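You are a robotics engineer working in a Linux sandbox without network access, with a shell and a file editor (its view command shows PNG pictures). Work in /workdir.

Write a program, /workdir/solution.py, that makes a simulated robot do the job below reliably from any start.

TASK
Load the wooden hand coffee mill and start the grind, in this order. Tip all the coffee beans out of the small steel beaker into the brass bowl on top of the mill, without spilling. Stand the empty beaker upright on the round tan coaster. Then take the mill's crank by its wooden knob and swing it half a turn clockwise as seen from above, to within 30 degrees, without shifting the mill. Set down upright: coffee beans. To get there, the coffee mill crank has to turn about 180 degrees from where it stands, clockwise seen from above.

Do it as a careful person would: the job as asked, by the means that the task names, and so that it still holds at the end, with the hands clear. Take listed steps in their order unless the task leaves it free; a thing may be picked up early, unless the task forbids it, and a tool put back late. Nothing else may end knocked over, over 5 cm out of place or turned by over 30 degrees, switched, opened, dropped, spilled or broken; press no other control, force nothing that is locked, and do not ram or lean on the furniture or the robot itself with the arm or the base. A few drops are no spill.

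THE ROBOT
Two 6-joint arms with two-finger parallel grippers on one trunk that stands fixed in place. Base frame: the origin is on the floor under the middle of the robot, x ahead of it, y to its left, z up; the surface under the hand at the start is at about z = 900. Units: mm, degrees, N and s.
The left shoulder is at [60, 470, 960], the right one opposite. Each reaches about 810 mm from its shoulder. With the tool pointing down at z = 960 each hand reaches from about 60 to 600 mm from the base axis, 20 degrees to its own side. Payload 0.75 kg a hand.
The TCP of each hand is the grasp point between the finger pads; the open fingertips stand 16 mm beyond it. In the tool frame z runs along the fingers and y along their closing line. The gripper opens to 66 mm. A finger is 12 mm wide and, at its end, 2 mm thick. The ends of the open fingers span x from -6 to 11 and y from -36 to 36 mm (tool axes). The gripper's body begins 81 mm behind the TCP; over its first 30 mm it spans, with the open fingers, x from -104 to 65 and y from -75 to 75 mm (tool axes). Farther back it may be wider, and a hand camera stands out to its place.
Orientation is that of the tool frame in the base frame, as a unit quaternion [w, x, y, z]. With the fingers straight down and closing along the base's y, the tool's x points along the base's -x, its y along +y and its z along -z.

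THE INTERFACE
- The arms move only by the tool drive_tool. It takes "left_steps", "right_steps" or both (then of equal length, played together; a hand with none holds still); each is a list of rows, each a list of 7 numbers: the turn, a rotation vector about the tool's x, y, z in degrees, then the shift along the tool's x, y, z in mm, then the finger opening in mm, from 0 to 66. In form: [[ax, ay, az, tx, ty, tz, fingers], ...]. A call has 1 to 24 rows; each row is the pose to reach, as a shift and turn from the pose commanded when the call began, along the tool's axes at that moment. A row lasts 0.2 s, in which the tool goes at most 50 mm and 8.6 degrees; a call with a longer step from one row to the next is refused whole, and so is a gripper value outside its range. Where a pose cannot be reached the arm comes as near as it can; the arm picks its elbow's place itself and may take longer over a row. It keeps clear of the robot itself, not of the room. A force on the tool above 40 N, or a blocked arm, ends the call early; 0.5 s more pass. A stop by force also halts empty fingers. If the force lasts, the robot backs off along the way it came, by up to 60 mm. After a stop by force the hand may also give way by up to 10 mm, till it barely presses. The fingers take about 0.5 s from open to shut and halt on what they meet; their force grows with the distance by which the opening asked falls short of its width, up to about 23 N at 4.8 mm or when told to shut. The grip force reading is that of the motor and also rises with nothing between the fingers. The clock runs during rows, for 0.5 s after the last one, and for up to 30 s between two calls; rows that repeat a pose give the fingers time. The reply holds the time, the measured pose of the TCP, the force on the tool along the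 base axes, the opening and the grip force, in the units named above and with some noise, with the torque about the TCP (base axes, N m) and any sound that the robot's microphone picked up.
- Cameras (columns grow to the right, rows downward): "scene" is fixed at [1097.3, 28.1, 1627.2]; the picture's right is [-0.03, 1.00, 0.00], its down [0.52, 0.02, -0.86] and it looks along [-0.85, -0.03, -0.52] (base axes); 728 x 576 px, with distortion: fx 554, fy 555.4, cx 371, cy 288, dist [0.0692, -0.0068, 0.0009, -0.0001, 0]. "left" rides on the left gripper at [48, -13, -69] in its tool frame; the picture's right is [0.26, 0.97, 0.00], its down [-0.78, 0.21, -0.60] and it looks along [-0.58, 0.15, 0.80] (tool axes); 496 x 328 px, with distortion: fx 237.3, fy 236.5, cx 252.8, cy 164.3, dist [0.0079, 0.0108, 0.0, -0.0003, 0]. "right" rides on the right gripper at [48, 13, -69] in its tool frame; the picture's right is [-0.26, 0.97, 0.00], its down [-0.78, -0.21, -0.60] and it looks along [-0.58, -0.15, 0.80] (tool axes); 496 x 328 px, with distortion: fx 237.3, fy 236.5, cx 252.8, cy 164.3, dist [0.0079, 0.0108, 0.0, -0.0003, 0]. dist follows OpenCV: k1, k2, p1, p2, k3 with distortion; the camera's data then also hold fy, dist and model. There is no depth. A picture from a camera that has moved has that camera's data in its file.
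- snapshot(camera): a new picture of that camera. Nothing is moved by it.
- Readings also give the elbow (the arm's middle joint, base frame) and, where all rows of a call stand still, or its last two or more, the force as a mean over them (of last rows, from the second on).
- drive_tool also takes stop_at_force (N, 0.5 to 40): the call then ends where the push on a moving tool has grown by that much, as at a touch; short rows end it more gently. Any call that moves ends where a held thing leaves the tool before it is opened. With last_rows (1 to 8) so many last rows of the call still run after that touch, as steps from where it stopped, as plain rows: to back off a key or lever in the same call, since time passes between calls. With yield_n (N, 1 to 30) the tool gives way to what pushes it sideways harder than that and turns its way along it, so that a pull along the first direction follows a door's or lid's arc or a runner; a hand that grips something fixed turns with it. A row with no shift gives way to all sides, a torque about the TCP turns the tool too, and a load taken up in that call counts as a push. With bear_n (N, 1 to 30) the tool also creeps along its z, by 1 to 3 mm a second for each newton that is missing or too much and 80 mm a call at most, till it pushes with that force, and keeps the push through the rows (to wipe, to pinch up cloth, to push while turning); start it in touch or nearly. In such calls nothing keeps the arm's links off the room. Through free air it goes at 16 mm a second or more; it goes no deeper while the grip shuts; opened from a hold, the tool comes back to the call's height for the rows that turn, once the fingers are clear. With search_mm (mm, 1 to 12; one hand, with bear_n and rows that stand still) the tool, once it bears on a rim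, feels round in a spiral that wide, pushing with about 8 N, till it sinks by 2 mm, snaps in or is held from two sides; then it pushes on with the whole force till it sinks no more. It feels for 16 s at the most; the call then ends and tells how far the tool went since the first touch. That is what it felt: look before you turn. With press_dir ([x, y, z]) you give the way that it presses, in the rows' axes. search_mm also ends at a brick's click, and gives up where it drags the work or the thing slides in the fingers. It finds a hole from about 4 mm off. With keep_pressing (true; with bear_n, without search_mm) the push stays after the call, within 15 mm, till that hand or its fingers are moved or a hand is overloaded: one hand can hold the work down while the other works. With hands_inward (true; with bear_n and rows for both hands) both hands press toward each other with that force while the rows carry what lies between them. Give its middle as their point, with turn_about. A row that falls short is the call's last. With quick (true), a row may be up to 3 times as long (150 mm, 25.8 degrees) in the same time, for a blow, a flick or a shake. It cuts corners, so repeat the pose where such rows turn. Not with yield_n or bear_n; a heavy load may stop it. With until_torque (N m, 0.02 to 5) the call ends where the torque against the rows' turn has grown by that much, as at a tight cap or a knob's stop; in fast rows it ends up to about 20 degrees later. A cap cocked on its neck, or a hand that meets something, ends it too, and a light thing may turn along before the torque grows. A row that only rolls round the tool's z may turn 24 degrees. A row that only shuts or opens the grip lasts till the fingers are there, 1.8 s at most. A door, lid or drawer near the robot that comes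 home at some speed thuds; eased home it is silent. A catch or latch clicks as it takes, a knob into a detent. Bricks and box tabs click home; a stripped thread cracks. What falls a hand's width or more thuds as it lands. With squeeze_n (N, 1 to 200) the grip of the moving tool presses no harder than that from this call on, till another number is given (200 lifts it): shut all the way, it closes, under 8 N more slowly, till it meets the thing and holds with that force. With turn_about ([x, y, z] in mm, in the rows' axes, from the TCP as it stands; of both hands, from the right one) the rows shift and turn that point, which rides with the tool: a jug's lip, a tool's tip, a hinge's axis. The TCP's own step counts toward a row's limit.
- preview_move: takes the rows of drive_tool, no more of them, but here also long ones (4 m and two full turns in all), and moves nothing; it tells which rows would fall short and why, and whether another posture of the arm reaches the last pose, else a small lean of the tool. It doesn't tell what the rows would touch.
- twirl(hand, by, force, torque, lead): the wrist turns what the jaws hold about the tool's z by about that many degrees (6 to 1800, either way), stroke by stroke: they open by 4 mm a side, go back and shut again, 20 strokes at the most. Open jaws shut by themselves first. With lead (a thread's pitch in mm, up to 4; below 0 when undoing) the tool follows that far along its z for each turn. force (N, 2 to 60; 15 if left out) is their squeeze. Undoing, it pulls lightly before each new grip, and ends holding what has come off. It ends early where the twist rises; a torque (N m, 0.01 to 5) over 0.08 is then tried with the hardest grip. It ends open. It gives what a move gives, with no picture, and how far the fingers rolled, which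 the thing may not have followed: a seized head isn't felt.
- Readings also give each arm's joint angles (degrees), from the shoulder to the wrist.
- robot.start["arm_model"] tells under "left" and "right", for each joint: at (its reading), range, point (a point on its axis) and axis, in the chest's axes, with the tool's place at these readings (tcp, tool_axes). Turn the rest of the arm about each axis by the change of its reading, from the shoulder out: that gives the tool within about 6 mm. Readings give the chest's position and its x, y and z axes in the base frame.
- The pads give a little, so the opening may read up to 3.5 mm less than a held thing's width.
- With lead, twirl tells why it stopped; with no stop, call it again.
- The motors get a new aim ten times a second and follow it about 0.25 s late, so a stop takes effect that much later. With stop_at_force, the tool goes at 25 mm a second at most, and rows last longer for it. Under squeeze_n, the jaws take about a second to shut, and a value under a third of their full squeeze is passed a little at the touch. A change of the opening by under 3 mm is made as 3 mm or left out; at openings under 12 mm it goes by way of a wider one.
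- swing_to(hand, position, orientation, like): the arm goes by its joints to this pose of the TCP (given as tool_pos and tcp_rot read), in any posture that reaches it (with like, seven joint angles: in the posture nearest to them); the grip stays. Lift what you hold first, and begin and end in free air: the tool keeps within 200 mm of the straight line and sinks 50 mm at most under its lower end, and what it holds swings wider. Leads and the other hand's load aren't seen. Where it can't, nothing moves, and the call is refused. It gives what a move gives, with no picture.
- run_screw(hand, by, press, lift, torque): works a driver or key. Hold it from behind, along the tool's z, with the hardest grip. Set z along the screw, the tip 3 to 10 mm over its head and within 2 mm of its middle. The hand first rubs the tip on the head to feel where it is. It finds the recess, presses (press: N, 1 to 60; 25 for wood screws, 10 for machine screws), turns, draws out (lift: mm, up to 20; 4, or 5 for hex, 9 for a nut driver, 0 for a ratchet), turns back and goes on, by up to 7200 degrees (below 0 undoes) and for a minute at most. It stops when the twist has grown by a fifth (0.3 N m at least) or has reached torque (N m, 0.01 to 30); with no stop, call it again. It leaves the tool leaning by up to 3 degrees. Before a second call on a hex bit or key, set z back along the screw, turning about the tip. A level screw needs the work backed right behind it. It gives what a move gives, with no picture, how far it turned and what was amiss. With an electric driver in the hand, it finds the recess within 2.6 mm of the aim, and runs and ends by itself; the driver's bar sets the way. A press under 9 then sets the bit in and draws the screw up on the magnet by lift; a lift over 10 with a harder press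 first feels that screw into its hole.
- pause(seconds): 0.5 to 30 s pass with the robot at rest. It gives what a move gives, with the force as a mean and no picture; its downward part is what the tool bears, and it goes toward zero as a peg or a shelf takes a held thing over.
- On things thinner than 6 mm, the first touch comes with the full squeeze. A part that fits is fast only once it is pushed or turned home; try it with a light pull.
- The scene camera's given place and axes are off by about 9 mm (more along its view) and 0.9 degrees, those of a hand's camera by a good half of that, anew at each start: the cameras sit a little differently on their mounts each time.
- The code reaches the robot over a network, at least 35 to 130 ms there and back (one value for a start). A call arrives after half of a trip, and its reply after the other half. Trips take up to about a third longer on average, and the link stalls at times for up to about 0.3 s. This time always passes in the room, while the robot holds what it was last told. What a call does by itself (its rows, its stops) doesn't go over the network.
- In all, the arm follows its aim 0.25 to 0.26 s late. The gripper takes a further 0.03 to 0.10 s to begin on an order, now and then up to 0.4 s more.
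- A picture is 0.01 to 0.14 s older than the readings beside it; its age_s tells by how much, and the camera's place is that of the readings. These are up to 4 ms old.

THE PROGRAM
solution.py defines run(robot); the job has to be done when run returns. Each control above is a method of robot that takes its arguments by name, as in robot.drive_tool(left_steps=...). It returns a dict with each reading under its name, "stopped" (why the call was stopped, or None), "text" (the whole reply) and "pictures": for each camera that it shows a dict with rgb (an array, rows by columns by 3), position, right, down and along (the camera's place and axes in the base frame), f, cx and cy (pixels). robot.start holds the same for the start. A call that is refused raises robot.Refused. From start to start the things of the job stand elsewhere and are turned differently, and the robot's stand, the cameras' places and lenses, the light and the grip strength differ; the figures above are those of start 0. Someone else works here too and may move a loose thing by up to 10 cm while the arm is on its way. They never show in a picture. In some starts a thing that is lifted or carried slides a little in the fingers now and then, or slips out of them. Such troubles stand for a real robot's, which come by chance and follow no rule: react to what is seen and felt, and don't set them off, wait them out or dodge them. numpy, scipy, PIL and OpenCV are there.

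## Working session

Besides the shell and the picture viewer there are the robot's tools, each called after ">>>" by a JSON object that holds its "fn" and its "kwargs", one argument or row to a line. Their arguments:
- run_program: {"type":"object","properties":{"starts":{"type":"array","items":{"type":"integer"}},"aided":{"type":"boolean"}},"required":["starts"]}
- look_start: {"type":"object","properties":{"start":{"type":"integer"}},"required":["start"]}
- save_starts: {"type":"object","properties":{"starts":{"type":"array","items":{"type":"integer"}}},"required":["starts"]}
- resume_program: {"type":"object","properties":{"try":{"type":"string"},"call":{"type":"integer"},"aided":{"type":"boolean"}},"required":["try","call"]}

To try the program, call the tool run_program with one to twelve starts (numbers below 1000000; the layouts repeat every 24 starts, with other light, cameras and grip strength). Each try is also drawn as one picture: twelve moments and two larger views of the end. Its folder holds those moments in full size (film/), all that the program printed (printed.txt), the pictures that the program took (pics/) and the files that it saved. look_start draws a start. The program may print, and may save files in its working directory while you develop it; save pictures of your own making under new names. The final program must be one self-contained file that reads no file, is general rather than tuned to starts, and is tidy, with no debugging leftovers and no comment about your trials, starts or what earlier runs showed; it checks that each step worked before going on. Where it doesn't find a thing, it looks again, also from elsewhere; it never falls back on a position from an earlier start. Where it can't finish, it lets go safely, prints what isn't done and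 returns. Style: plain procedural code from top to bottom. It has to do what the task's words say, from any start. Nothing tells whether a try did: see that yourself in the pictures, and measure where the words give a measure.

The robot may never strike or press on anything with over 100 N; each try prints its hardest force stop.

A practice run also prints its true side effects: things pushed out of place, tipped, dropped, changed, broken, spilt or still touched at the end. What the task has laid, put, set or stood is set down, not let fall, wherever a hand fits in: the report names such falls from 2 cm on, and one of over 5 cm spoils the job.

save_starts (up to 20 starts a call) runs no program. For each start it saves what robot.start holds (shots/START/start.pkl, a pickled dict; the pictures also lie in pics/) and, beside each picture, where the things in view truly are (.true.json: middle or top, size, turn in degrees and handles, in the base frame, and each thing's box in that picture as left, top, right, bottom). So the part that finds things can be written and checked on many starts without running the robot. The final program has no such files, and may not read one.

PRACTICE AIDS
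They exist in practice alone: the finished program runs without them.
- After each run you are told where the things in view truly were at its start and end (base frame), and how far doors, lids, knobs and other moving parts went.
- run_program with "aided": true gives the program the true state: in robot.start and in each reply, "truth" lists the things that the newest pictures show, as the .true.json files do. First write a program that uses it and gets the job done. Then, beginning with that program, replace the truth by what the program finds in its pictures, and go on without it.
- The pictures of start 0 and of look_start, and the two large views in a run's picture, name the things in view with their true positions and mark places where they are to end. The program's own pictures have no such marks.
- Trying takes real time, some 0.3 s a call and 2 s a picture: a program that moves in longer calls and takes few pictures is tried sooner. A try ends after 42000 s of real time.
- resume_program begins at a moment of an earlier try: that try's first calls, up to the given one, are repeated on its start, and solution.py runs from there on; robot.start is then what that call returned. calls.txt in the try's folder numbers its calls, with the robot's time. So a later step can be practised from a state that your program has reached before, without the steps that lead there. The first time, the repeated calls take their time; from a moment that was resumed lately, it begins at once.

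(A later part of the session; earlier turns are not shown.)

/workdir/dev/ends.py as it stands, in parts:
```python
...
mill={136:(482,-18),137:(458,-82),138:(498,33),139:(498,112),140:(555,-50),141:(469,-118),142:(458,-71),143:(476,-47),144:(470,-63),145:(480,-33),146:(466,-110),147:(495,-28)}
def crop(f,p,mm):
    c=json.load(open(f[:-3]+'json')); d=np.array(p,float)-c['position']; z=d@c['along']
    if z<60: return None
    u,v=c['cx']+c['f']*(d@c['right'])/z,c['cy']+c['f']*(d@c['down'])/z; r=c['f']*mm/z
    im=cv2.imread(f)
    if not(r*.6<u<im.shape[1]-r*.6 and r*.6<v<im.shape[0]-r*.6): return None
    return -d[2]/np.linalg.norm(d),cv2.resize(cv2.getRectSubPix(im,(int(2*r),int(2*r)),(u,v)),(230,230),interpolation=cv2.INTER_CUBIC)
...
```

View /tmp/ends.png

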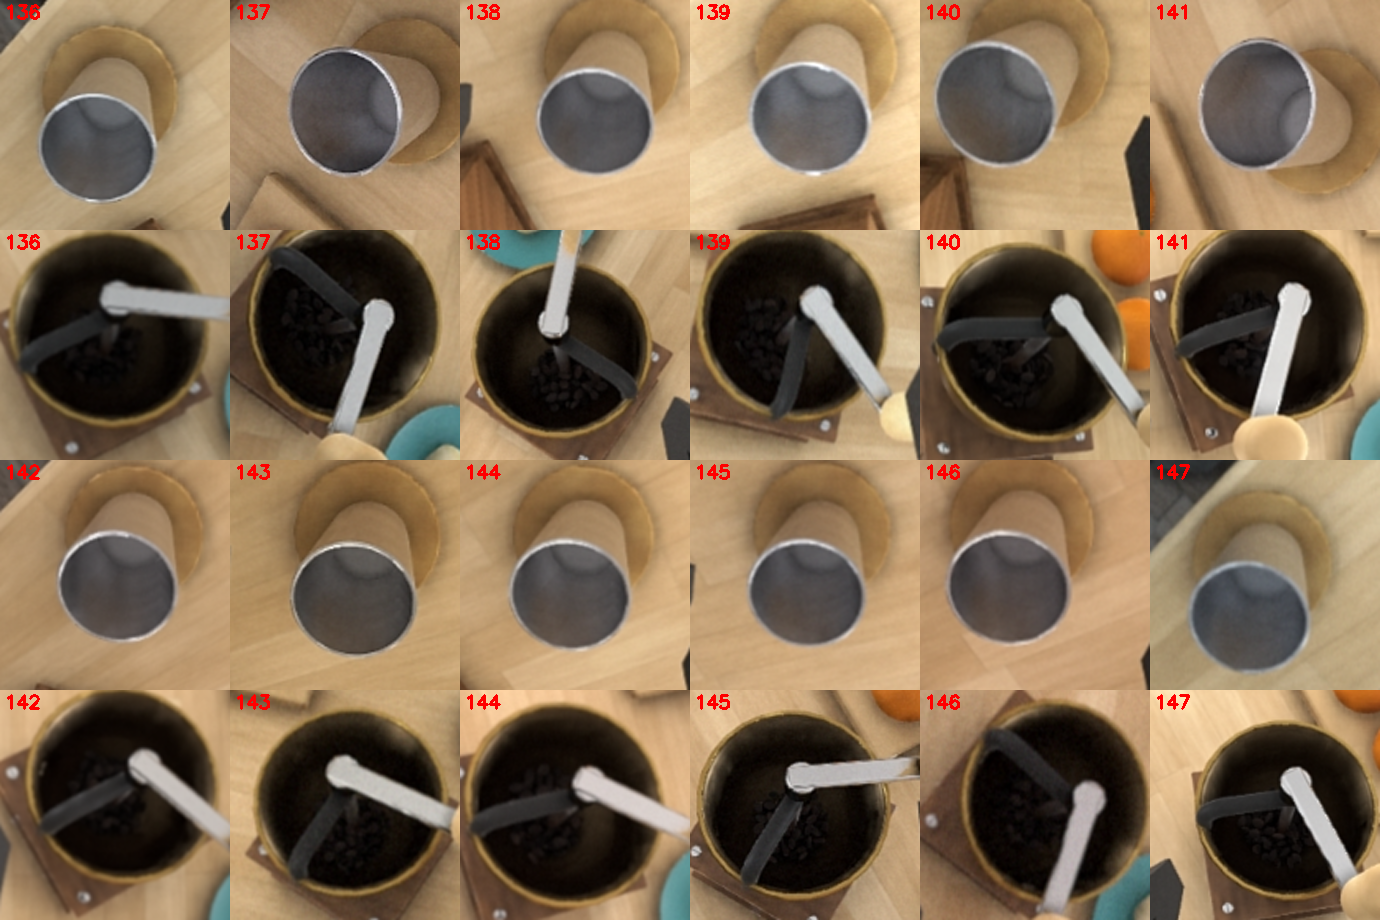

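>>> {"fn": "run_program", "kwargs": {
  "starts": [148,149,150,151,152,153,154,155,156,157,158,159]
}}

```text
start 148: the program ran to its end; ended at 243 s after 156 calls; force stops 0; side effects: none; picture: runs/043_start148/film.png
truly, at the start (base frame, mm): coffee bean cup middle [327.0, -223.0, 943.0], turned 170.0 degrees; coffee mill middle [411.0, -54.0, 992.0], turned 68.0 degrees; coaster middle [374.0, 183.0, 903.0], turned -138.0 degrees; coffee mill crank middle [459.0, -28.0, 1113.0], turned to 40.0 degrees (shut 0.0, open 360.0); egg cup middle [330.0, -551.0, 924.0], turned 90.0 degrees; water jug middle [581.0, -392.0, 975.0], turned -100.0 degrees; kitchen scale tare button middle [569.0, 345.0, 919.0], slid to -0.0 (shut 0.0, open 2.0); wooden spoon middle [560.0, -640.0, 908.0], turned -87.0 degrees; kitchen scale middle [655.0, 400.0, 909.0], turned -90.0 degrees
truly, at the end (base frame, mm): coffee bean cup middle [375.0, 183.0, 950.0], turned -121.0 degrees; coffee mill middle [411.0, -54.0, 992.0], turned 68.0 degrees; coaster middle [374.0, 183.0, 904.0], turned -138.0 degrees; coffee mill crank middle [365.0, -84.0, 1113.0], turned to 215.0 degrees (shut 0.0, open 360.0); egg cup middle [330.0, -551.0, 924.0], turned 90.0 degrees; water jug middle [581.0, -392.0, 975.0], turned -100.0 degrees; kitchen scale tare button middle [569.0, 345.0, 919.0], slid to -0.0 (shut 0.0, open 2.0); wooden spoon middle [560.0, -640.0, 908.0], turned -87.0 degrees; kitchen scale middle [655.0, 400.0, 909.0], turned -90.0 degrees
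truly, parts that move: coffee mill crank turns from 0 (shut) to 360 (open) degrees: 40 at the start, 40 to 215 on the way, 215 at the end; kitchen scale tare button slides from 0 (shut) to 2 (open) mm: -0 at the start, -0 to -0 on the way, -0 at the end
Done: the beaker is emptied into the mill and stands on the coaster, and the crank is turned.

start 149: the program ran to its end; ended at 242 s after 152 calls; force stops 0; side effects: none; picture: runs/043_start149/film.png
truly, at the start (base frame, mm): coffee bean cup middle [479.0, -284.0, 943.0], turned -25.0 degrees; coffee mill middle [413.0, -29.0, 992.0], turned 64.0 degrees; coaster middle [358.0, 194.0, 903.0], turned -167.0 degrees; coffee mill crank middle [463.0, -7.0, 1113.0], turned to 40.0 degrees (shut 0.0, open 360.0); egg cup middle [380.0, -622.0, 924.0], turned 90.0 degrees; water jug middle [631.0, -442.0, 975.0], turned -100.0 degrees; kitchen scale tare button middle [619.0, 295.0, 919.0], slid to -0.0 (shut 0.0, open 2.0)
truly, at the end (base frame, mm): coffee bean cup middle [357.0, 196.0, 950.0], turned -2.0 degrees; coffee mill middle [413.0, -29.0, 992.0], turned 64.0 degrees; coaster middle [358.0, 194.0, 904.0], turned -167.0 degrees; coffee mill crank middle [366.0, -57.0, 1113.0], turned to 213.2 degrees (shut 0.0, open 360.0); egg cup middle [380.0, -622.0, 924.0], turned 90.0 degrees; water jug middle [631.0, -442.0, 975.0], turned -100.0 degrees; kitchen scale tare button middle [619.0, 295.0, 919.0], slid to -0.0 (shut 0.0, open 2.0)
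truly, parts that move: coffee mill crank turns from 0 (shut) to 360 (open) degrees: 40 at the start, 40 to 213.2 on the way, 213.2 at the end; kitchen scale tare button slides from 0 (shut) to 2 (open) mm: -0 at the start, -0 to -0 on the way, -0 at the end
Done: the beaker is emptied into the mill and stands on the coaster, and the crank is turned.

start 150: the program ran to its end; ended at 255 s after 151 calls; force stops 0; side effects: none; picture: runs/043_start150/film.png
truly, at the start (base frame, mm): coffee bean cup middle [306.0, -332.0, 943.0], turned -32.0 degrees; coffee mill middle [450.0, -64.0, 992.0], turned 84.0 degrees; coaster middle [292.0, 65.0, 903.0], turned -100.0 degrees; coffee mill crank middle [490.0, -26.0, 1113.0], turned to 40.0 degrees (shut 0.0, open 360.0); egg cup middle [330.0, -609.0, 924.0], turned 90.0 degrees; water jug middle [581.0, -442.0, 975.0], turned -100.0 degrees; kitchen scale tare button middle [569.0, 295.0, 919.0], slid to -0.0 (shut 0.0, open 2.0); wooden spoon middle [560.0, -690.0, 908.0], turned -87.0 degrees
truly, at the end (base frame, mm): coffee bean cup middle [292.0, 68.0, 950.0], turned 20.0 degrees; coffee mill middle [450.0, -64.0, 992.0], turned 83.0 degrees; coaster middle [292.0, 65.0, 904.0], turned -100.0 degrees; coffee mill crank middle [415.0, -106.0, 1114.0], turned to 213.3 degrees (shut 0.0, open 360.0); egg cup middle [330.0, -609.0, 924.0], turned 90.0 degrees; water jug middle [581.0, -442.0, 975.0], turned -100.0 degrees; kitchen scale tare button middle [569.0, 295.0, 919.0], slid to -0.0 (shut 0.0, open 2.0); wooden spoon middle [560.0, -690.0, 908.0], turned -87.0 degrees; kitchen scale middle [655.0, 350.0, 909.0], turned -90.0 degrees
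truly, parts that move: coffee mill crank turns from 0 (shut) to 360 (open) degrees: 40 at the start, 40 to 213.3 on the way, 213.3 at the end; kitchen scale tare button slides from 0 (shut) to 2 (open) mm: -0 at the start, -0 to -0 on the way, -0 at the end; soda maker button slides from 0 (shut) to 12 (open) mm: -0 at the start, -0 to -0 on the way, -0 at the end
Done: the beaker is emptied into the mill and stands on the coaster, and the crank is turned.

start 151: the program ran to its end; ended at 240 s after 148 calls; force stops 0; side effects: none; picture: runs/043_start151/film.png
truly, at the start (base frame, mm): coffee bean cup middle [534.0, -281.0, 943.0], turned 163.0 degrees; coffee mill middle [480.0, -87.0, 992.0], turned 107.0 degrees; coaster middle [377.0, 112.0, 903.0], turned 61.0 degrees; coffee mill crank middle [502.0, -37.0, 1113.0], turned to 40.0 degrees (shut 0.0, open 360.0); egg cup middle [380.0, -606.0, 924.0], turned 90.0 degrees; water jug middle [631.0, -442.0, 975.0], turned -100.0 degrees; kitchen scale tare button middle [619.0, 295.0, 919.0], slid to -0.0 (shut 0.0, open 2.0)
truly, at the end (base frame, mm): coffee bean cup middle [375.0, 115.0, 950.0], turned 159.0 degrees; coffee mill middle [480.0, -87.0, 992.0], turned 107.0 degrees; coaster middle [377.0, 112.0, 904.0], turned 61.0 degrees; coffee mill crank middle [463.0, -139.0, 1114.0], turned to 214.4 degrees (shut 0.0, open 360.0); egg cup middle [380.0, -606.0, 924.0], turned 90.0 degrees; water jug middle [631.0, -442.0, 975.0], turned -100.0 degrees; kitchen scale tare button middle [619.0, 295.0, 919.0], slid to -0.0 (shut 0.0, open 2.0)
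truly, parts that move: coffee mill crank turns from 0 (shut) to 360 (open) degrees: 40 at the start, 40 to 214.4 on the way, 214.4 at the end; kitchen scale tare button slides from 0 (shut) to 2 (open) mm: -0 at the start, -0 to -0 on the way, -0 at the end
Done: the beaker is emptied into the mill and stands on the coaster, and the crank is turned.

start 152: the program ran to its end; ended at 244 s after 153 calls; force stops 0; side effects: none; picture: runs/043_start152/film.png
truly, at the start (base frame, mm): coffee bean cup middle [393.0, -405.0, 943.0], turned 150.0 degrees; coffee mill middle [476.0, -131.0, 992.0], turned 102.0 degrees; coaster middle [410.0, 50.0, 903.0], turned 40.0 degrees; coffee mill crank middle [502.0, -83.0, 1113.0], turned to 40.0 degrees (shut 0.0, open 360.0); egg cup middle [330.0, -697.0, 924.0], turned 90.0 degrees; water jug middle [581.0, -442.0, 975.0], turned -100.0 degrees; kitchen scale tare button middle [569.0, 295.0, 919.0], slid to -0.0 (shut 0.0, open 2.0); wooden spoon middle [560.0, -690.0, 908.0], turned -87.0 degrees; coffee grounds box middle [492.0, -128.0, 940.0], turned 102.0 degrees; kitchen scale middle [655.0, 350.0, 909.0], turned -90.0 degrees
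truly, at the end (base frame, mm): coffee bean cup middle [410.0, 54.0, 950.0], turned -147.0 degrees; coffee mill middle [476.0, -131.0, 992.0], turned 102.0 degrees; coaster middle [410.0, 50.0, 904.0], turned 40.0 degrees; coffee mill crank middle [453.0, -181.0, 1114.0], turned to 216.6 degrees (shut 0.0, open 360.0); egg cup middle [330.0, -697.0, 924.0], turned 90.0 degrees; water jug middle [581.0, -442.0, 975.0], turned -100.0 degrees; kitchen scale tare button middle [569.0, 295.0, 919.0], slid to -0.0 (shut 0.0, open 2.0); wooden spoon middle [560.0, -690.0, 908.0], turned -87.0 degrees; coffee grounds box middle [492.0, -128.0, 940.0], turned 102.0 degrees; kitchen scale middle [655.0, 350.0, 909.0], turned -90.0 degrees
truly, parts that move: coffee mill crank turns from 0 (shut) to 360 (open) degrees: 40 at the start, 40 to 216.6 on the way, 216.6 at the end; kitchen scale tare button slides from 0 (shut) to 2 (open) mm: -0 at the start, -0 to -0 on the way, -0 at the end; soda maker button slides from 0 (shut) to 12 (open) mm: -0 at the start, -0 to -0 on the way, -0 at the end
Done: the beaker is emptied into the mill and stands on the coaster, and the crank is turned.

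start 153: the program ran to its end; ended at 361 s after 232 calls; force stops 0; side effects: none; picture: runs/043_start153/film.png
truly, at the start (base frame, mm): coffee bean cup middle [492.0, -229.0, 943.0], turned 179.0 degrees; coffee mill middle [503.0, 7.0, 992.0], turned 71.0 degrees; coaster middle [500.0, 177.0, 903.0], turned 128.0 degrees; coffee mill crank middle [550.0, 35.0, 1113.0], turned to 40.0 degrees (shut 0.0, open 360.0); egg cup middle [380.0, -518.0, 924.0], turned 90.0 degrees; kitchen scale tare button middle [619.0, 445.0, 919.0], slid to -0.0 (shut 0.0, open 2.0); wooden spoon middle [610.0, -540.0, 908.0], turned -87.0 degrees; water jug middle [631.0, -292.0, 975.0], turned -100.0 degrees
truly, at the end (base frame, mm): coffee bean cup middle [499.0, 176.0, 950.0], turned -179.0 degrees; coffee mill middle [503.0, 7.0, 992.0], turned 71.0 degrees; coaster middle [500.0, 177.0, 904.0], turned 128.0 degrees; coffee mill crank middle [459.0, -25.0, 1113.0], turned to 214.9 degrees (shut 0.0, open 360.0); egg cup middle [380.0, -518.0, 924.0], turned 90.0 degrees; kitchen scale tare button middle [619.0, 445.0, 919.0], slid to -0.0 (shut 0.0, open 2.0); wooden spoon middle [610.0, -540.0, 908.0], turned -87.0 degrees; water jug middle [631.0, -292.0, 975.0], turned -100.0 degrees
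truly, parts that move: coffee mill crank turns from 0 (shut) to 360 (open) degrees: 40 at the start, 40 to 214.9 on the way, 214.9 at the end; kitchen scale tare button slides from 0 (shut) to 2 (open) mm: -0 at the start, -0 to -0 on the way, -0 at the end; soda maker button slides from 0 (shut) to 12 (open) mm: -0 at the start, -0 to -0 on the way, -0 at the end
Done: the beaker is emptied into the mill and stands on the coaster, and the crank is turned.

start 154: the program ran to its end; ended at 295 s after 179 calls; force stops 0; side effects: none; picture: runs/043_start154/film.png
truly, at the start (base frame, mm): coffee bean cup middle [454.0, -337.0, 943.0], turned -59.0 degrees; coffee mill middle [544.0, -64.0, 992.0], turned 80.0 degrees; coaster middle [478.0, 123.0, 903.0], turned -93.0 degrees; coffee mill crank middle [586.0, -29.0, 1113.0], turned to 40.0 degrees (shut 0.0, open 360.0); egg cup middle [380.0, -675.0, 924.0], turned 90.0 degrees; water jug middle [631.0, -442.0, 975.0], turned -100.0 degrees; kitchen scale tare button middle [619.0, 295.0, 919.0], slid to -0.0 (shut 0.0, open 2.0)
truly, at the end (base frame, mm): coffee bean cup middle [479.0, 125.0, 950.0], turned 37.0 degrees; coffee mill middle [544.0, -64.0, 992.0], turned 80.0 degrees; coaster middle [478.0, 123.0, 904.0], turned -93.0 degrees; coffee mill crank middle [506.0, -103.0, 1114.0], turned to 214.5 degrees (shut 0.0, open 360.0); egg cup middle [380.0, -675.0, 924.0], turned 90.0 degrees; water jug middle [631.0, -442.0, 975.0], turned -100.0 degrees; kitchen scale tare button middle [619.0, 295.0, 919.0], slid to -0.0 (shut 0.0, open 2.0)
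truly, parts that move: coffee mill crank turns from 0 (shut) to 360 (open) degrees: 40 at the start, 40 to 214.5 on the way, 214.5 at the end; kitchen scale tare button slides from 0 (shut) to 2 (open) mm: -0 at the start, -0 to -0 on the way, -0 at the end; soda maker button slides from 0 (shut) to 12 (open) mm: -0 at the start, -0 to -0 on the way, -0 at the end
Done: the beaker is emptied into the mill and stands on the coaster, and the crank is turned.

start 155: the program ran to its end; ended at 270 s after 169 calls; force stops 0; side effects: none; picture: runs/043_start155/film.png
truly, at the start (base frame, mm): coffee bean cup middle [462.0, -416.0, 943.0], turned 8.0 degrees; coffee mill middle [469.0, -15.0, 992.0], turned 79.0 degrees; coaster middle [291.0, 13.0, 903.0], turned -94.0 degrees; coffee mill crank middle [512.0, 19.0, 1113.0], turned to 40.0 degrees (shut 0.0, open 360.0); egg cup middle [330.0, -640.0, 924.0], turned 90.0 degrees; water jug middle [581.0, -442.0, 975.0], turned -100.0 degrees; wooden spoon middle [560.0, -690.0, 908.0], turned -87.0 degrees
truly, at the end (base frame, mm): coffee bean cup middle [293.0, 17.0, 950.0], turned 66.0 degrees; coffee mill middle [469.0, -15.0, 992.0], turned 78.0 degrees; coaster middle [291.0, 13.0, 904.0], turned -94.0 degrees; coffee mill crank middle [429.0, -52.0, 1114.0], turned to 215.6 degrees (shut 0.0, open 360.0); egg cup middle [330.0, -640.0, 924.0], turned 90.0 degrees; water jug middle [581.0, -442.0, 975.0], turned -100.0 degrees; wooden spoon middle [560.0, -690.0, 908.0], turned -87.0 degrees
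truly, parts that move: coffee mill crank turns from 0 (shut) to 360 (open) degrees: 40 at the start, 40 to 215.6 on the way, 215.6 at the end; kitchen scale tare button slides from 0 (shut) to 2 (open) mm: -0 at the start, -0 to -0 on the way, -0 at the end; soda maker button slides from 0 (shut) to 12 (open) mm: -0 at the start, -0 to -0 on the way, -0 at the end
Done: the beaker is emptied into the mill and stands on the coaster, and the crank is turned.

start 156: the program ran to its end; ended at 375 s after 262 calls; force stops 0; side effects: none; picture: runs/043_start156/film.png
truly, at the start (base frame, mm): coffee bean cup middle [278.0, -285.0, 943.0], turned -168.0 degrees; coffee mill middle [410.0, -45.0, 992.0], turned 99.0 degrees; coaster middle [312.0, 261.0, 903.0], turned 77.0 degrees; coffee mill crank middle [438.0, 2.0, 1113.0], turned to 40.0 degrees (shut 0.0, open 360.0); egg cup middle [270.0, -550.0, 924.0], turned 90.0 degrees; water jug middle [581.0, -442.0, 975.0], turned -100.0 degrees; kitchen scale tare button middle [569.0, 295.0, 919.0], slid to -0.0 (shut 0.0, open 2.0); wooden spoon middle [560.0, -690.0, 908.0], turned -87.0 degrees; kitchen scale middle [655.0, 350.0, 909.0], turned -90.0 degrees
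truly, at the end (base frame, mm): coffee bean cup middle [314.0, 260.0, 950.0], turned 177.0 degrees; coffee mill middle [410.0, -45.0, 992.0], turned 99.0 degrees; coaster middle [312.0, 261.0, 904.0], turned 77.0 degrees; coffee mill crank middle [385.0, -93.0, 1114.0], turned to 217.2 degrees (shut 0.0, open 360.0); egg cup middle [270.0, -550.0, 924.0], turned 90.0 degrees; water jug middle [581.0, -442.0, 975.0], turned -100.0 degrees; kitchen scale tare button middle [569.0, 295.0, 919.0], slid to -0.0 (shut 0.0, open 2.0); wooden spoon middle [560.0, -690.0, 908.0], turned -87.0 degrees
truly, parts that move: coffee mill crank turns from 0 (shut) to 360 (open) degrees: 40 at the start, 40 to 217.2 on the way, 217.2 at the end; kitchen scale tare button slides from 0 (shut) to 2 (open) mm: -0 at the start, -0 to -0 on the way, -0 at the end; soda maker button slides from 0 (shut) to 12 (open) mm: -0 at the start, -0 to -0 on the way, -0 at the end
Done: the beaker is emptied into the mill and stands on the coaster, and the crank is turned.

start 157: the program ran to its end; ended at 327 s after 207 calls; force stops 0; side effects: none; picture: runs/043_start157/film.png
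truly, at the start (base frame, mm): coffee bean cup middle [509.0, -310.0, 943.0], turned -32.0 degrees; coffee mill middle [510.0, -64.0, 992.0], turned 70.0 degrees; coaster middle [445.0, 233.0, 903.0], turned -47.0 degrees; coffee mill crank middle [557.0, -37.0, 1113.0], turned to 40.0 degrees (shut 0.0, open 360.0); egg cup middle [380.0, -561.0, 924.0], turned 90.0 degrees; water jug middle [631.0, -492.0, 975.0], turned -100.0 degrees
truly, at the end (base frame, mm): coffee bean cup middle [446.0, 234.0, 950.0], turned 8.0 degrees; coffee mill middle [510.0, -64.0, 992.0], turned 70.0 degrees; coaster middle [445.0, 233.0, 904.0], turned -48.0 degrees; coffee mill crank middle [465.0, -95.0, 1114.0], turned to 215.0 degrees (shut 0.0, open 360.0); egg cup middle [380.0, -561.0, 924.0], turned 90.0 degrees; water jug middle [631.0, -492.0, 975.0], turned -100.0 degrees
truly, parts that move: coffee mill crank turns from 0 (shut) to 360 (open) degrees: 40 at the start, 40 to 215 on the way, 215 at the end; kitchen scale tare button slides from 0 (shut) to 2 (open) mm: -0 at the start, -0 to -0 on the way, -0 at the end; soda maker button slides from 0 (shut) to 12 (open) mm: -0 at the start, -0 to -0 on the way, -0 at the end
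Done: the beaker is emptied into the mill and stands on the coaster, and the crank is turned.

start 158: the program ran to its end; ended at 237 s after 150 calls; force stops 0; side effects: none; picture: runs/043_start158/film.png
truly, at the start (base frame, mm): coffee bean cup middle [330.0, -320.0, 943.0], turned 28.0 degrees; coffee mill middle [409.0, -53.0, 992.0], turned 85.0 degrees; coaster middle [374.0, 132.0, 903.0], turned -3.0 degrees; coffee mill crank middle [448.0, -15.0, 1113.0], turned to 40.0 degrees (shut 0.0, open 360.0); egg cup middle [330.0, -598.0, 924.0], turned 90.0 degrees; water jug middle [581.0, -442.0, 975.0], turned -100.0 degrees; kitchen scale tare button middle [569.0, 295.0, 919.0], slid to -0.0 (shut 0.0, open 2.0); wooden spoon middle [560.0, -690.0, 908.0], turned -87.0 degrees; kitchen scale middle [655.0, 350.0, 909.0], turned -90.0 degrees
truly, at the end (base frame, mm): coffee bean cup middle [373.0, 136.0, 950.0], turned 101.0 degrees; coffee mill middle [409.0, -53.0, 992.0], turned 85.0 degrees; coaster middle [374.0, 132.0, 904.0], turned -3.0 degrees; coffee mill crank middle [373.0, -94.0, 1114.0], turned to 215.6 degrees (shut 0.0, open 360.0); egg cup middle [330.0, -598.0, 924.0], turned 90.0 degrees; water jug middle [581.0, -442.0, 975.0], turned -100.0 degrees; kitchen scale tare button middle [569.0, 295.0, 919.0], slid to -0.0 (shut 0.0, open 2.0); wooden spoon middle [560.0, -690.0, 908.0], turned -87.0 degrees; kitchen scale middle [655.0, 350.0, 909.0], turned -90.0 degrees
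truly, parts that move: coffee mill crank turns from 0 (shut) to 360 (open) degrees: 40 at the start, 40 to 215.6 on the way, 215.6 at the end; kitchen scale tare button slides from 0 (shut) to 2 (open) mm: -0 at the start, -0 to -0 on the way, -0 at the end
Done: the beaker is emptied into the mill and stands on the coaster, and the crank is turned.

start 159: the program ran to its end; ended at 401 s after 261 calls; force stops 0; side effects: none; picture: runs/043_start159/film.png
truly, at the start (base frame, mm): coffee bean cup middle [355.0, -347.0, 943.0], turned 48.0 degrees; coffee mill middle [501.0, -37.0, 992.0], turned 72.0 degrees; coaster middle [392.0, 166.0, 903.0], turned 66.0 degrees; coffee mill crank middle [547.0, -8.0, 1113.0], turned to 40.0 degrees (shut 0.0, open 360.0); egg cup middle [380.0, -633.0, 924.0], turned 90.0 degrees; water jug middle [631.0, -392.0, 975.0], turned -100.0 degrees; kitchen scale tare button middle [619.0, 345.0, 919.0], slid to -0.0 (shut 0.0, open 2.0); wooden spoon middle [610.0, -640.0, 908.0], turned -87.0 degrees
truly, at the end (base frame, mm): coffee bean cup middle [390.0, 168.0, 950.0], turned -77.0 degrees; coffee mill middle [501.0, -37.0, 992.0], turned 72.0 degrees; coaster middle [392.0, 166.0, 904.0], turned 66.0 degrees; coffee mill crank middle [457.0, -69.0, 1114.0], turned to 216.2 degrees (shut 0.0, open 360.0); egg cup middle [380.0, -633.0, 924.0], turned 90.0 degrees; water jug middle [631.0, -392.0, 975.0], turned -100.0 degrees; kitchen scale tare button middle [619.0, 345.0, 919.0], slid to -0.0 (shut 0.0, open 2.0); wooden spoon middle [610.0, -640.0, 908.0], turned -87.0 degrees
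truly, parts that move: coffee mill crank turns from 0 (shut) to 360 (open) degrees: 40 at the start, 40 to 216.2 on the way, 216.2 at the end; kitchen scale tare button slides from 0 (shut) to 2 (open) mm: -0 at the start, -0 to -0 on the way, -0 at the end; soda maker button slides from 0 (shut) to 12 (open) mm: -0 at the start, -0 to -0 on the way, -0 at the end
Trouble while trying to tip the beans into the mill: the beaker slides in the fingers.
Done: the beaker is emptied into the mill and stands on the coaster, and the crank is turned.
```

```bash
cd /workdir && python - <<'EOF'
import re
s=open('dev/ends.py').read()
s=re.sub(r'cup=\{.*\}','cup={148:(375,183),149:(357,196),150:(292,68),151:(375,115),152:(410,54),153:(499,176),154:(479,125),155:(293,17),156:(314,260),157:(446,234),158:(373,136),159:(390,168)}',s)
s=re.sub(r'mill=\{.*\}','mill={148:(411,-54),149:(413,-29),150:(450,-64),151:(480,-87),152:(476,-131),153:(503,7),154:(544,-64),155:(469,-15),156:(410,-45),157:(510,-64),158:(409,-53),159:(501,-37)}',s)
exec(s.replace('042_','043_'))
EOF
cmp solution.py runs/043_start159/solution.py && echo same; for s in 042_start{136..147} 043_start{148..159}; do echo -n "${s#*start}:$(wc -l < runs/$s/calls.txt) "; done; echo; for s in runs/0{24,27,35}_start*; do echo -n "${s#*start}:$(wc -l < $s/calls.txt) "; done
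```

```text
same
136:162 137:180 138:234 139:190 140:202 141:151 142:150 143:201 144:162 145:224 146:152 147:170 148:153 149:151 150:150 151:146 152:151 153:227 154:178 155:168 156:258 157:204 158:149 159:259 
100:149 101:146 102:189 103:151 104:148 105:401 106:184 107:193 108:184 109:216 110:144 111:166 112:197 113:182 114:235 115:183 116:259 117:145 118:184 119:216 120:165 121:232 122:326 123:390 124:158 125:147 126:143 127:149 128:150 129:222 130:194 131:175 132:204 133:202 134:152 135:166 
```

View /tmp/ends.png

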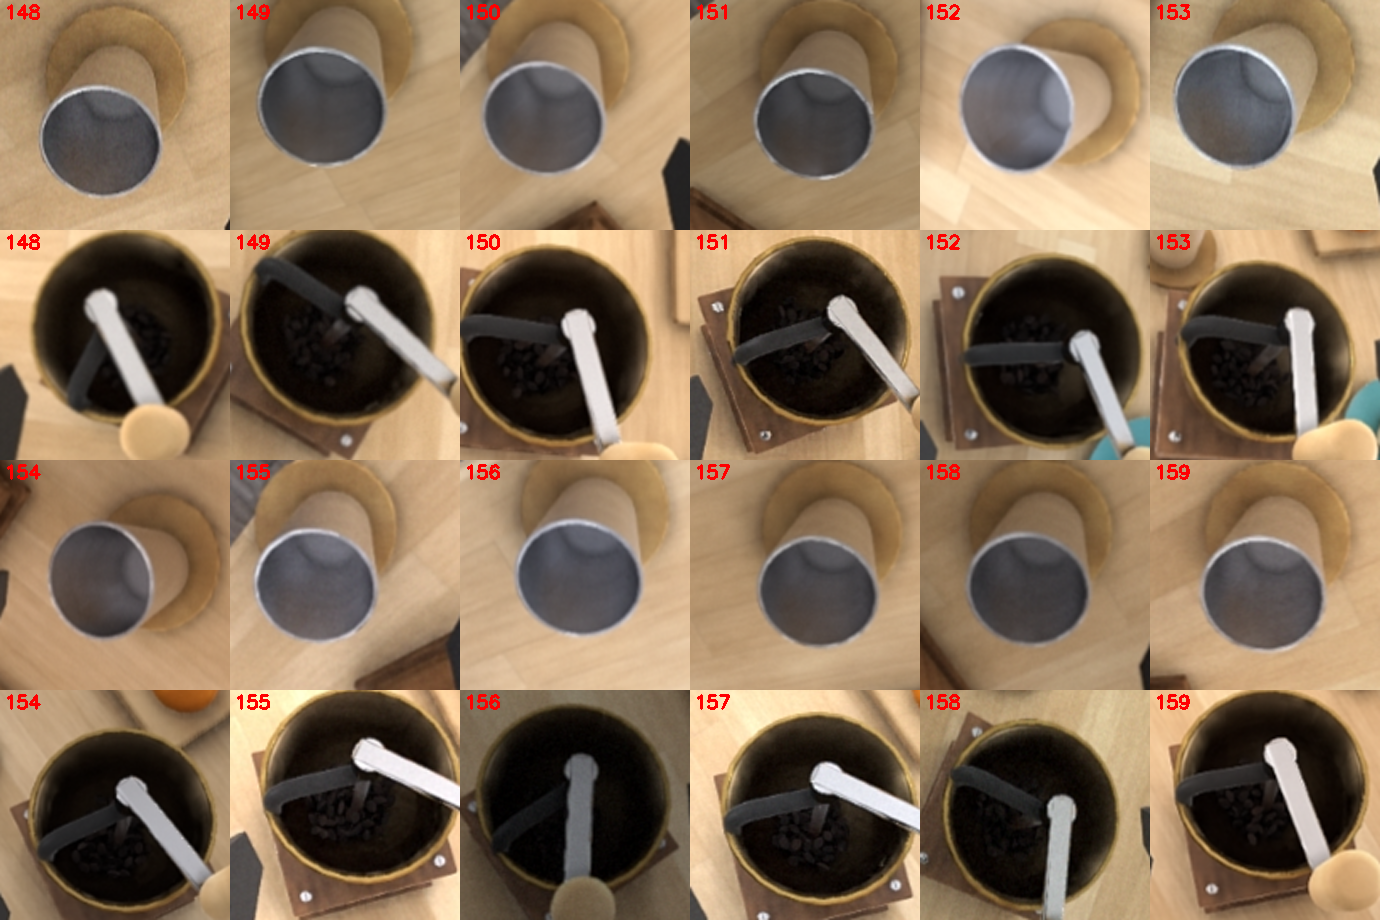

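View /workdir/runs/043_start156/film.png

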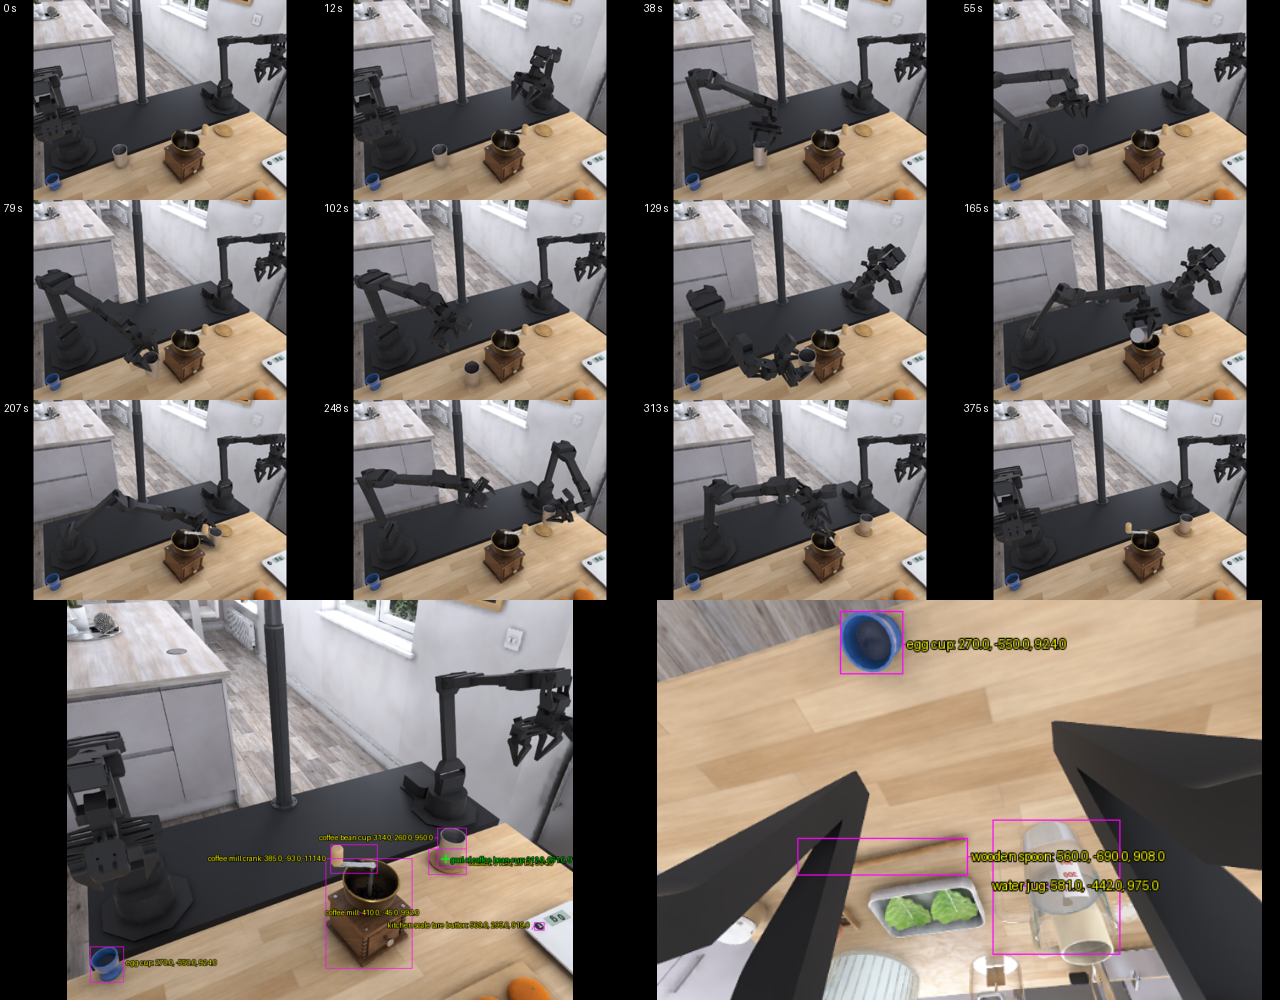

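```bash
cd /workdir && python - <<'EOF'
import glob,json,numpy as np,cv2
src=open('dev/ends.py').read(); exec(src[src.index('def crop'):src.index('A=[]')])
fs=[f for f in sorted(glob.glob('runs/043_start156/pics/*.png')) if 'scene' not in f]
T=[]
for f in fs[:12]:
    im=cv2.resize(cv2.imread(f),(345,228)); cv2.putText(im,f.split('/')[-1][:-4],(4,18),0,.6,(0,0,255),2); T.append(im)
cs=sorted((c for f in fs[-16:] if (c:=crop(f,(410,-45,1045),72))),key=lambda c:-c[0])[:6]
B=[(255*(c[1]/255)**.5).astype(np.uint8) for c in cs]; B+=[B[0]*0]*(6-len(B))
cv2.imwrite('/tmp/s156.png',np.vstack([np.hstack(T[i:i+4]) for i in(0,4,8)]+[np.hstack(B)]))
EOF
```

```text
(no output)
```

View /tmp/s156.png

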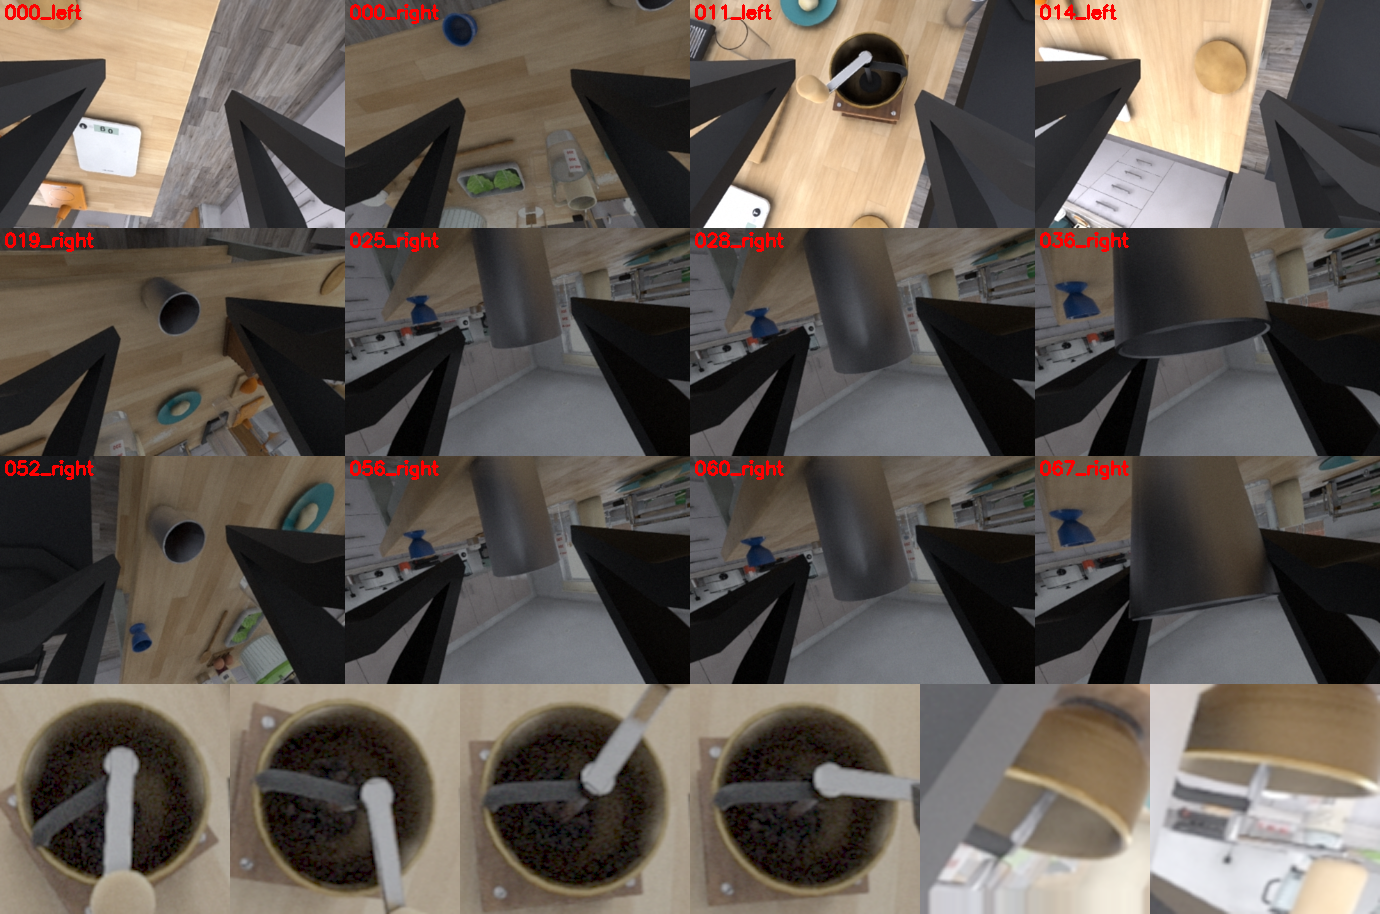

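```bash
cd /workdir && grep -H "Trouble\|Not done\|fallen\|spilt" runs/0{24,25,27,30,35,36,41,42,43}_start*/printed.txt | cut -c1-170 | awk -F: '!seen[$0]++'; ls -d runs/0{24,25,27,30,35,36,41}_start* | wc -l; cmp solution.py /tmp/solution_042.py && echo "final file unchanged"
```

```text
runs/024_start105/printed.txt:Trouble while trying to stand the beaker on the coaster: stopped in row 6 (left hand): the held thing left the tool; the commanded pose is n
runs/024_start105/printed.txt:Trouble while trying to stand the beaker on the coaster: the cup is nowhere to be seen.
runs/024_start105/printed.txt:Not done: stand the beaker on the coaster; swing the crank half a turn; check that the beaker is still in place.
runs/027_start116/printed.txt:Trouble while trying to stand the beaker on the coaster: the coaster cannot be made out.
runs/027_start122/printed.txt:Trouble while trying to tip the beans into the mill: stopped in row 1 (right hand): the held thing left the tool; the commanded pose is now 
runs/027_start122/printed.txt:Trouble while trying to tip the beans into the mill: the cup is nowhere to be seen.
runs/027_start122/printed.txt:Not done: tip the beans into the mill; stand the beaker on the coaster; swing the crank half a turn; check that the beaker is still in place
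runs/027_start123/printed.txt:Trouble while trying to tip the beans into the mill: stopped (right hand): the held thing left the tool; the commanded pose is now the measu
runs/027_start123/printed.txt:Trouble while trying to stand the beaker on the coaster: the coaster cannot be made out.
runs/041_start0/printed.txt:Trouble while trying to tip the beans into the mill: stopped (right hand): the held thing left the tool; the commanded pose is now the measure
runs/041_start0/printed.txt:The beaker had fallen on its side; beans may have been spilt.
runs/043_start159/printed.txt:Trouble while trying to tip the beans into the mill: the beaker slides in the fingers.
46
final file unchanged
```

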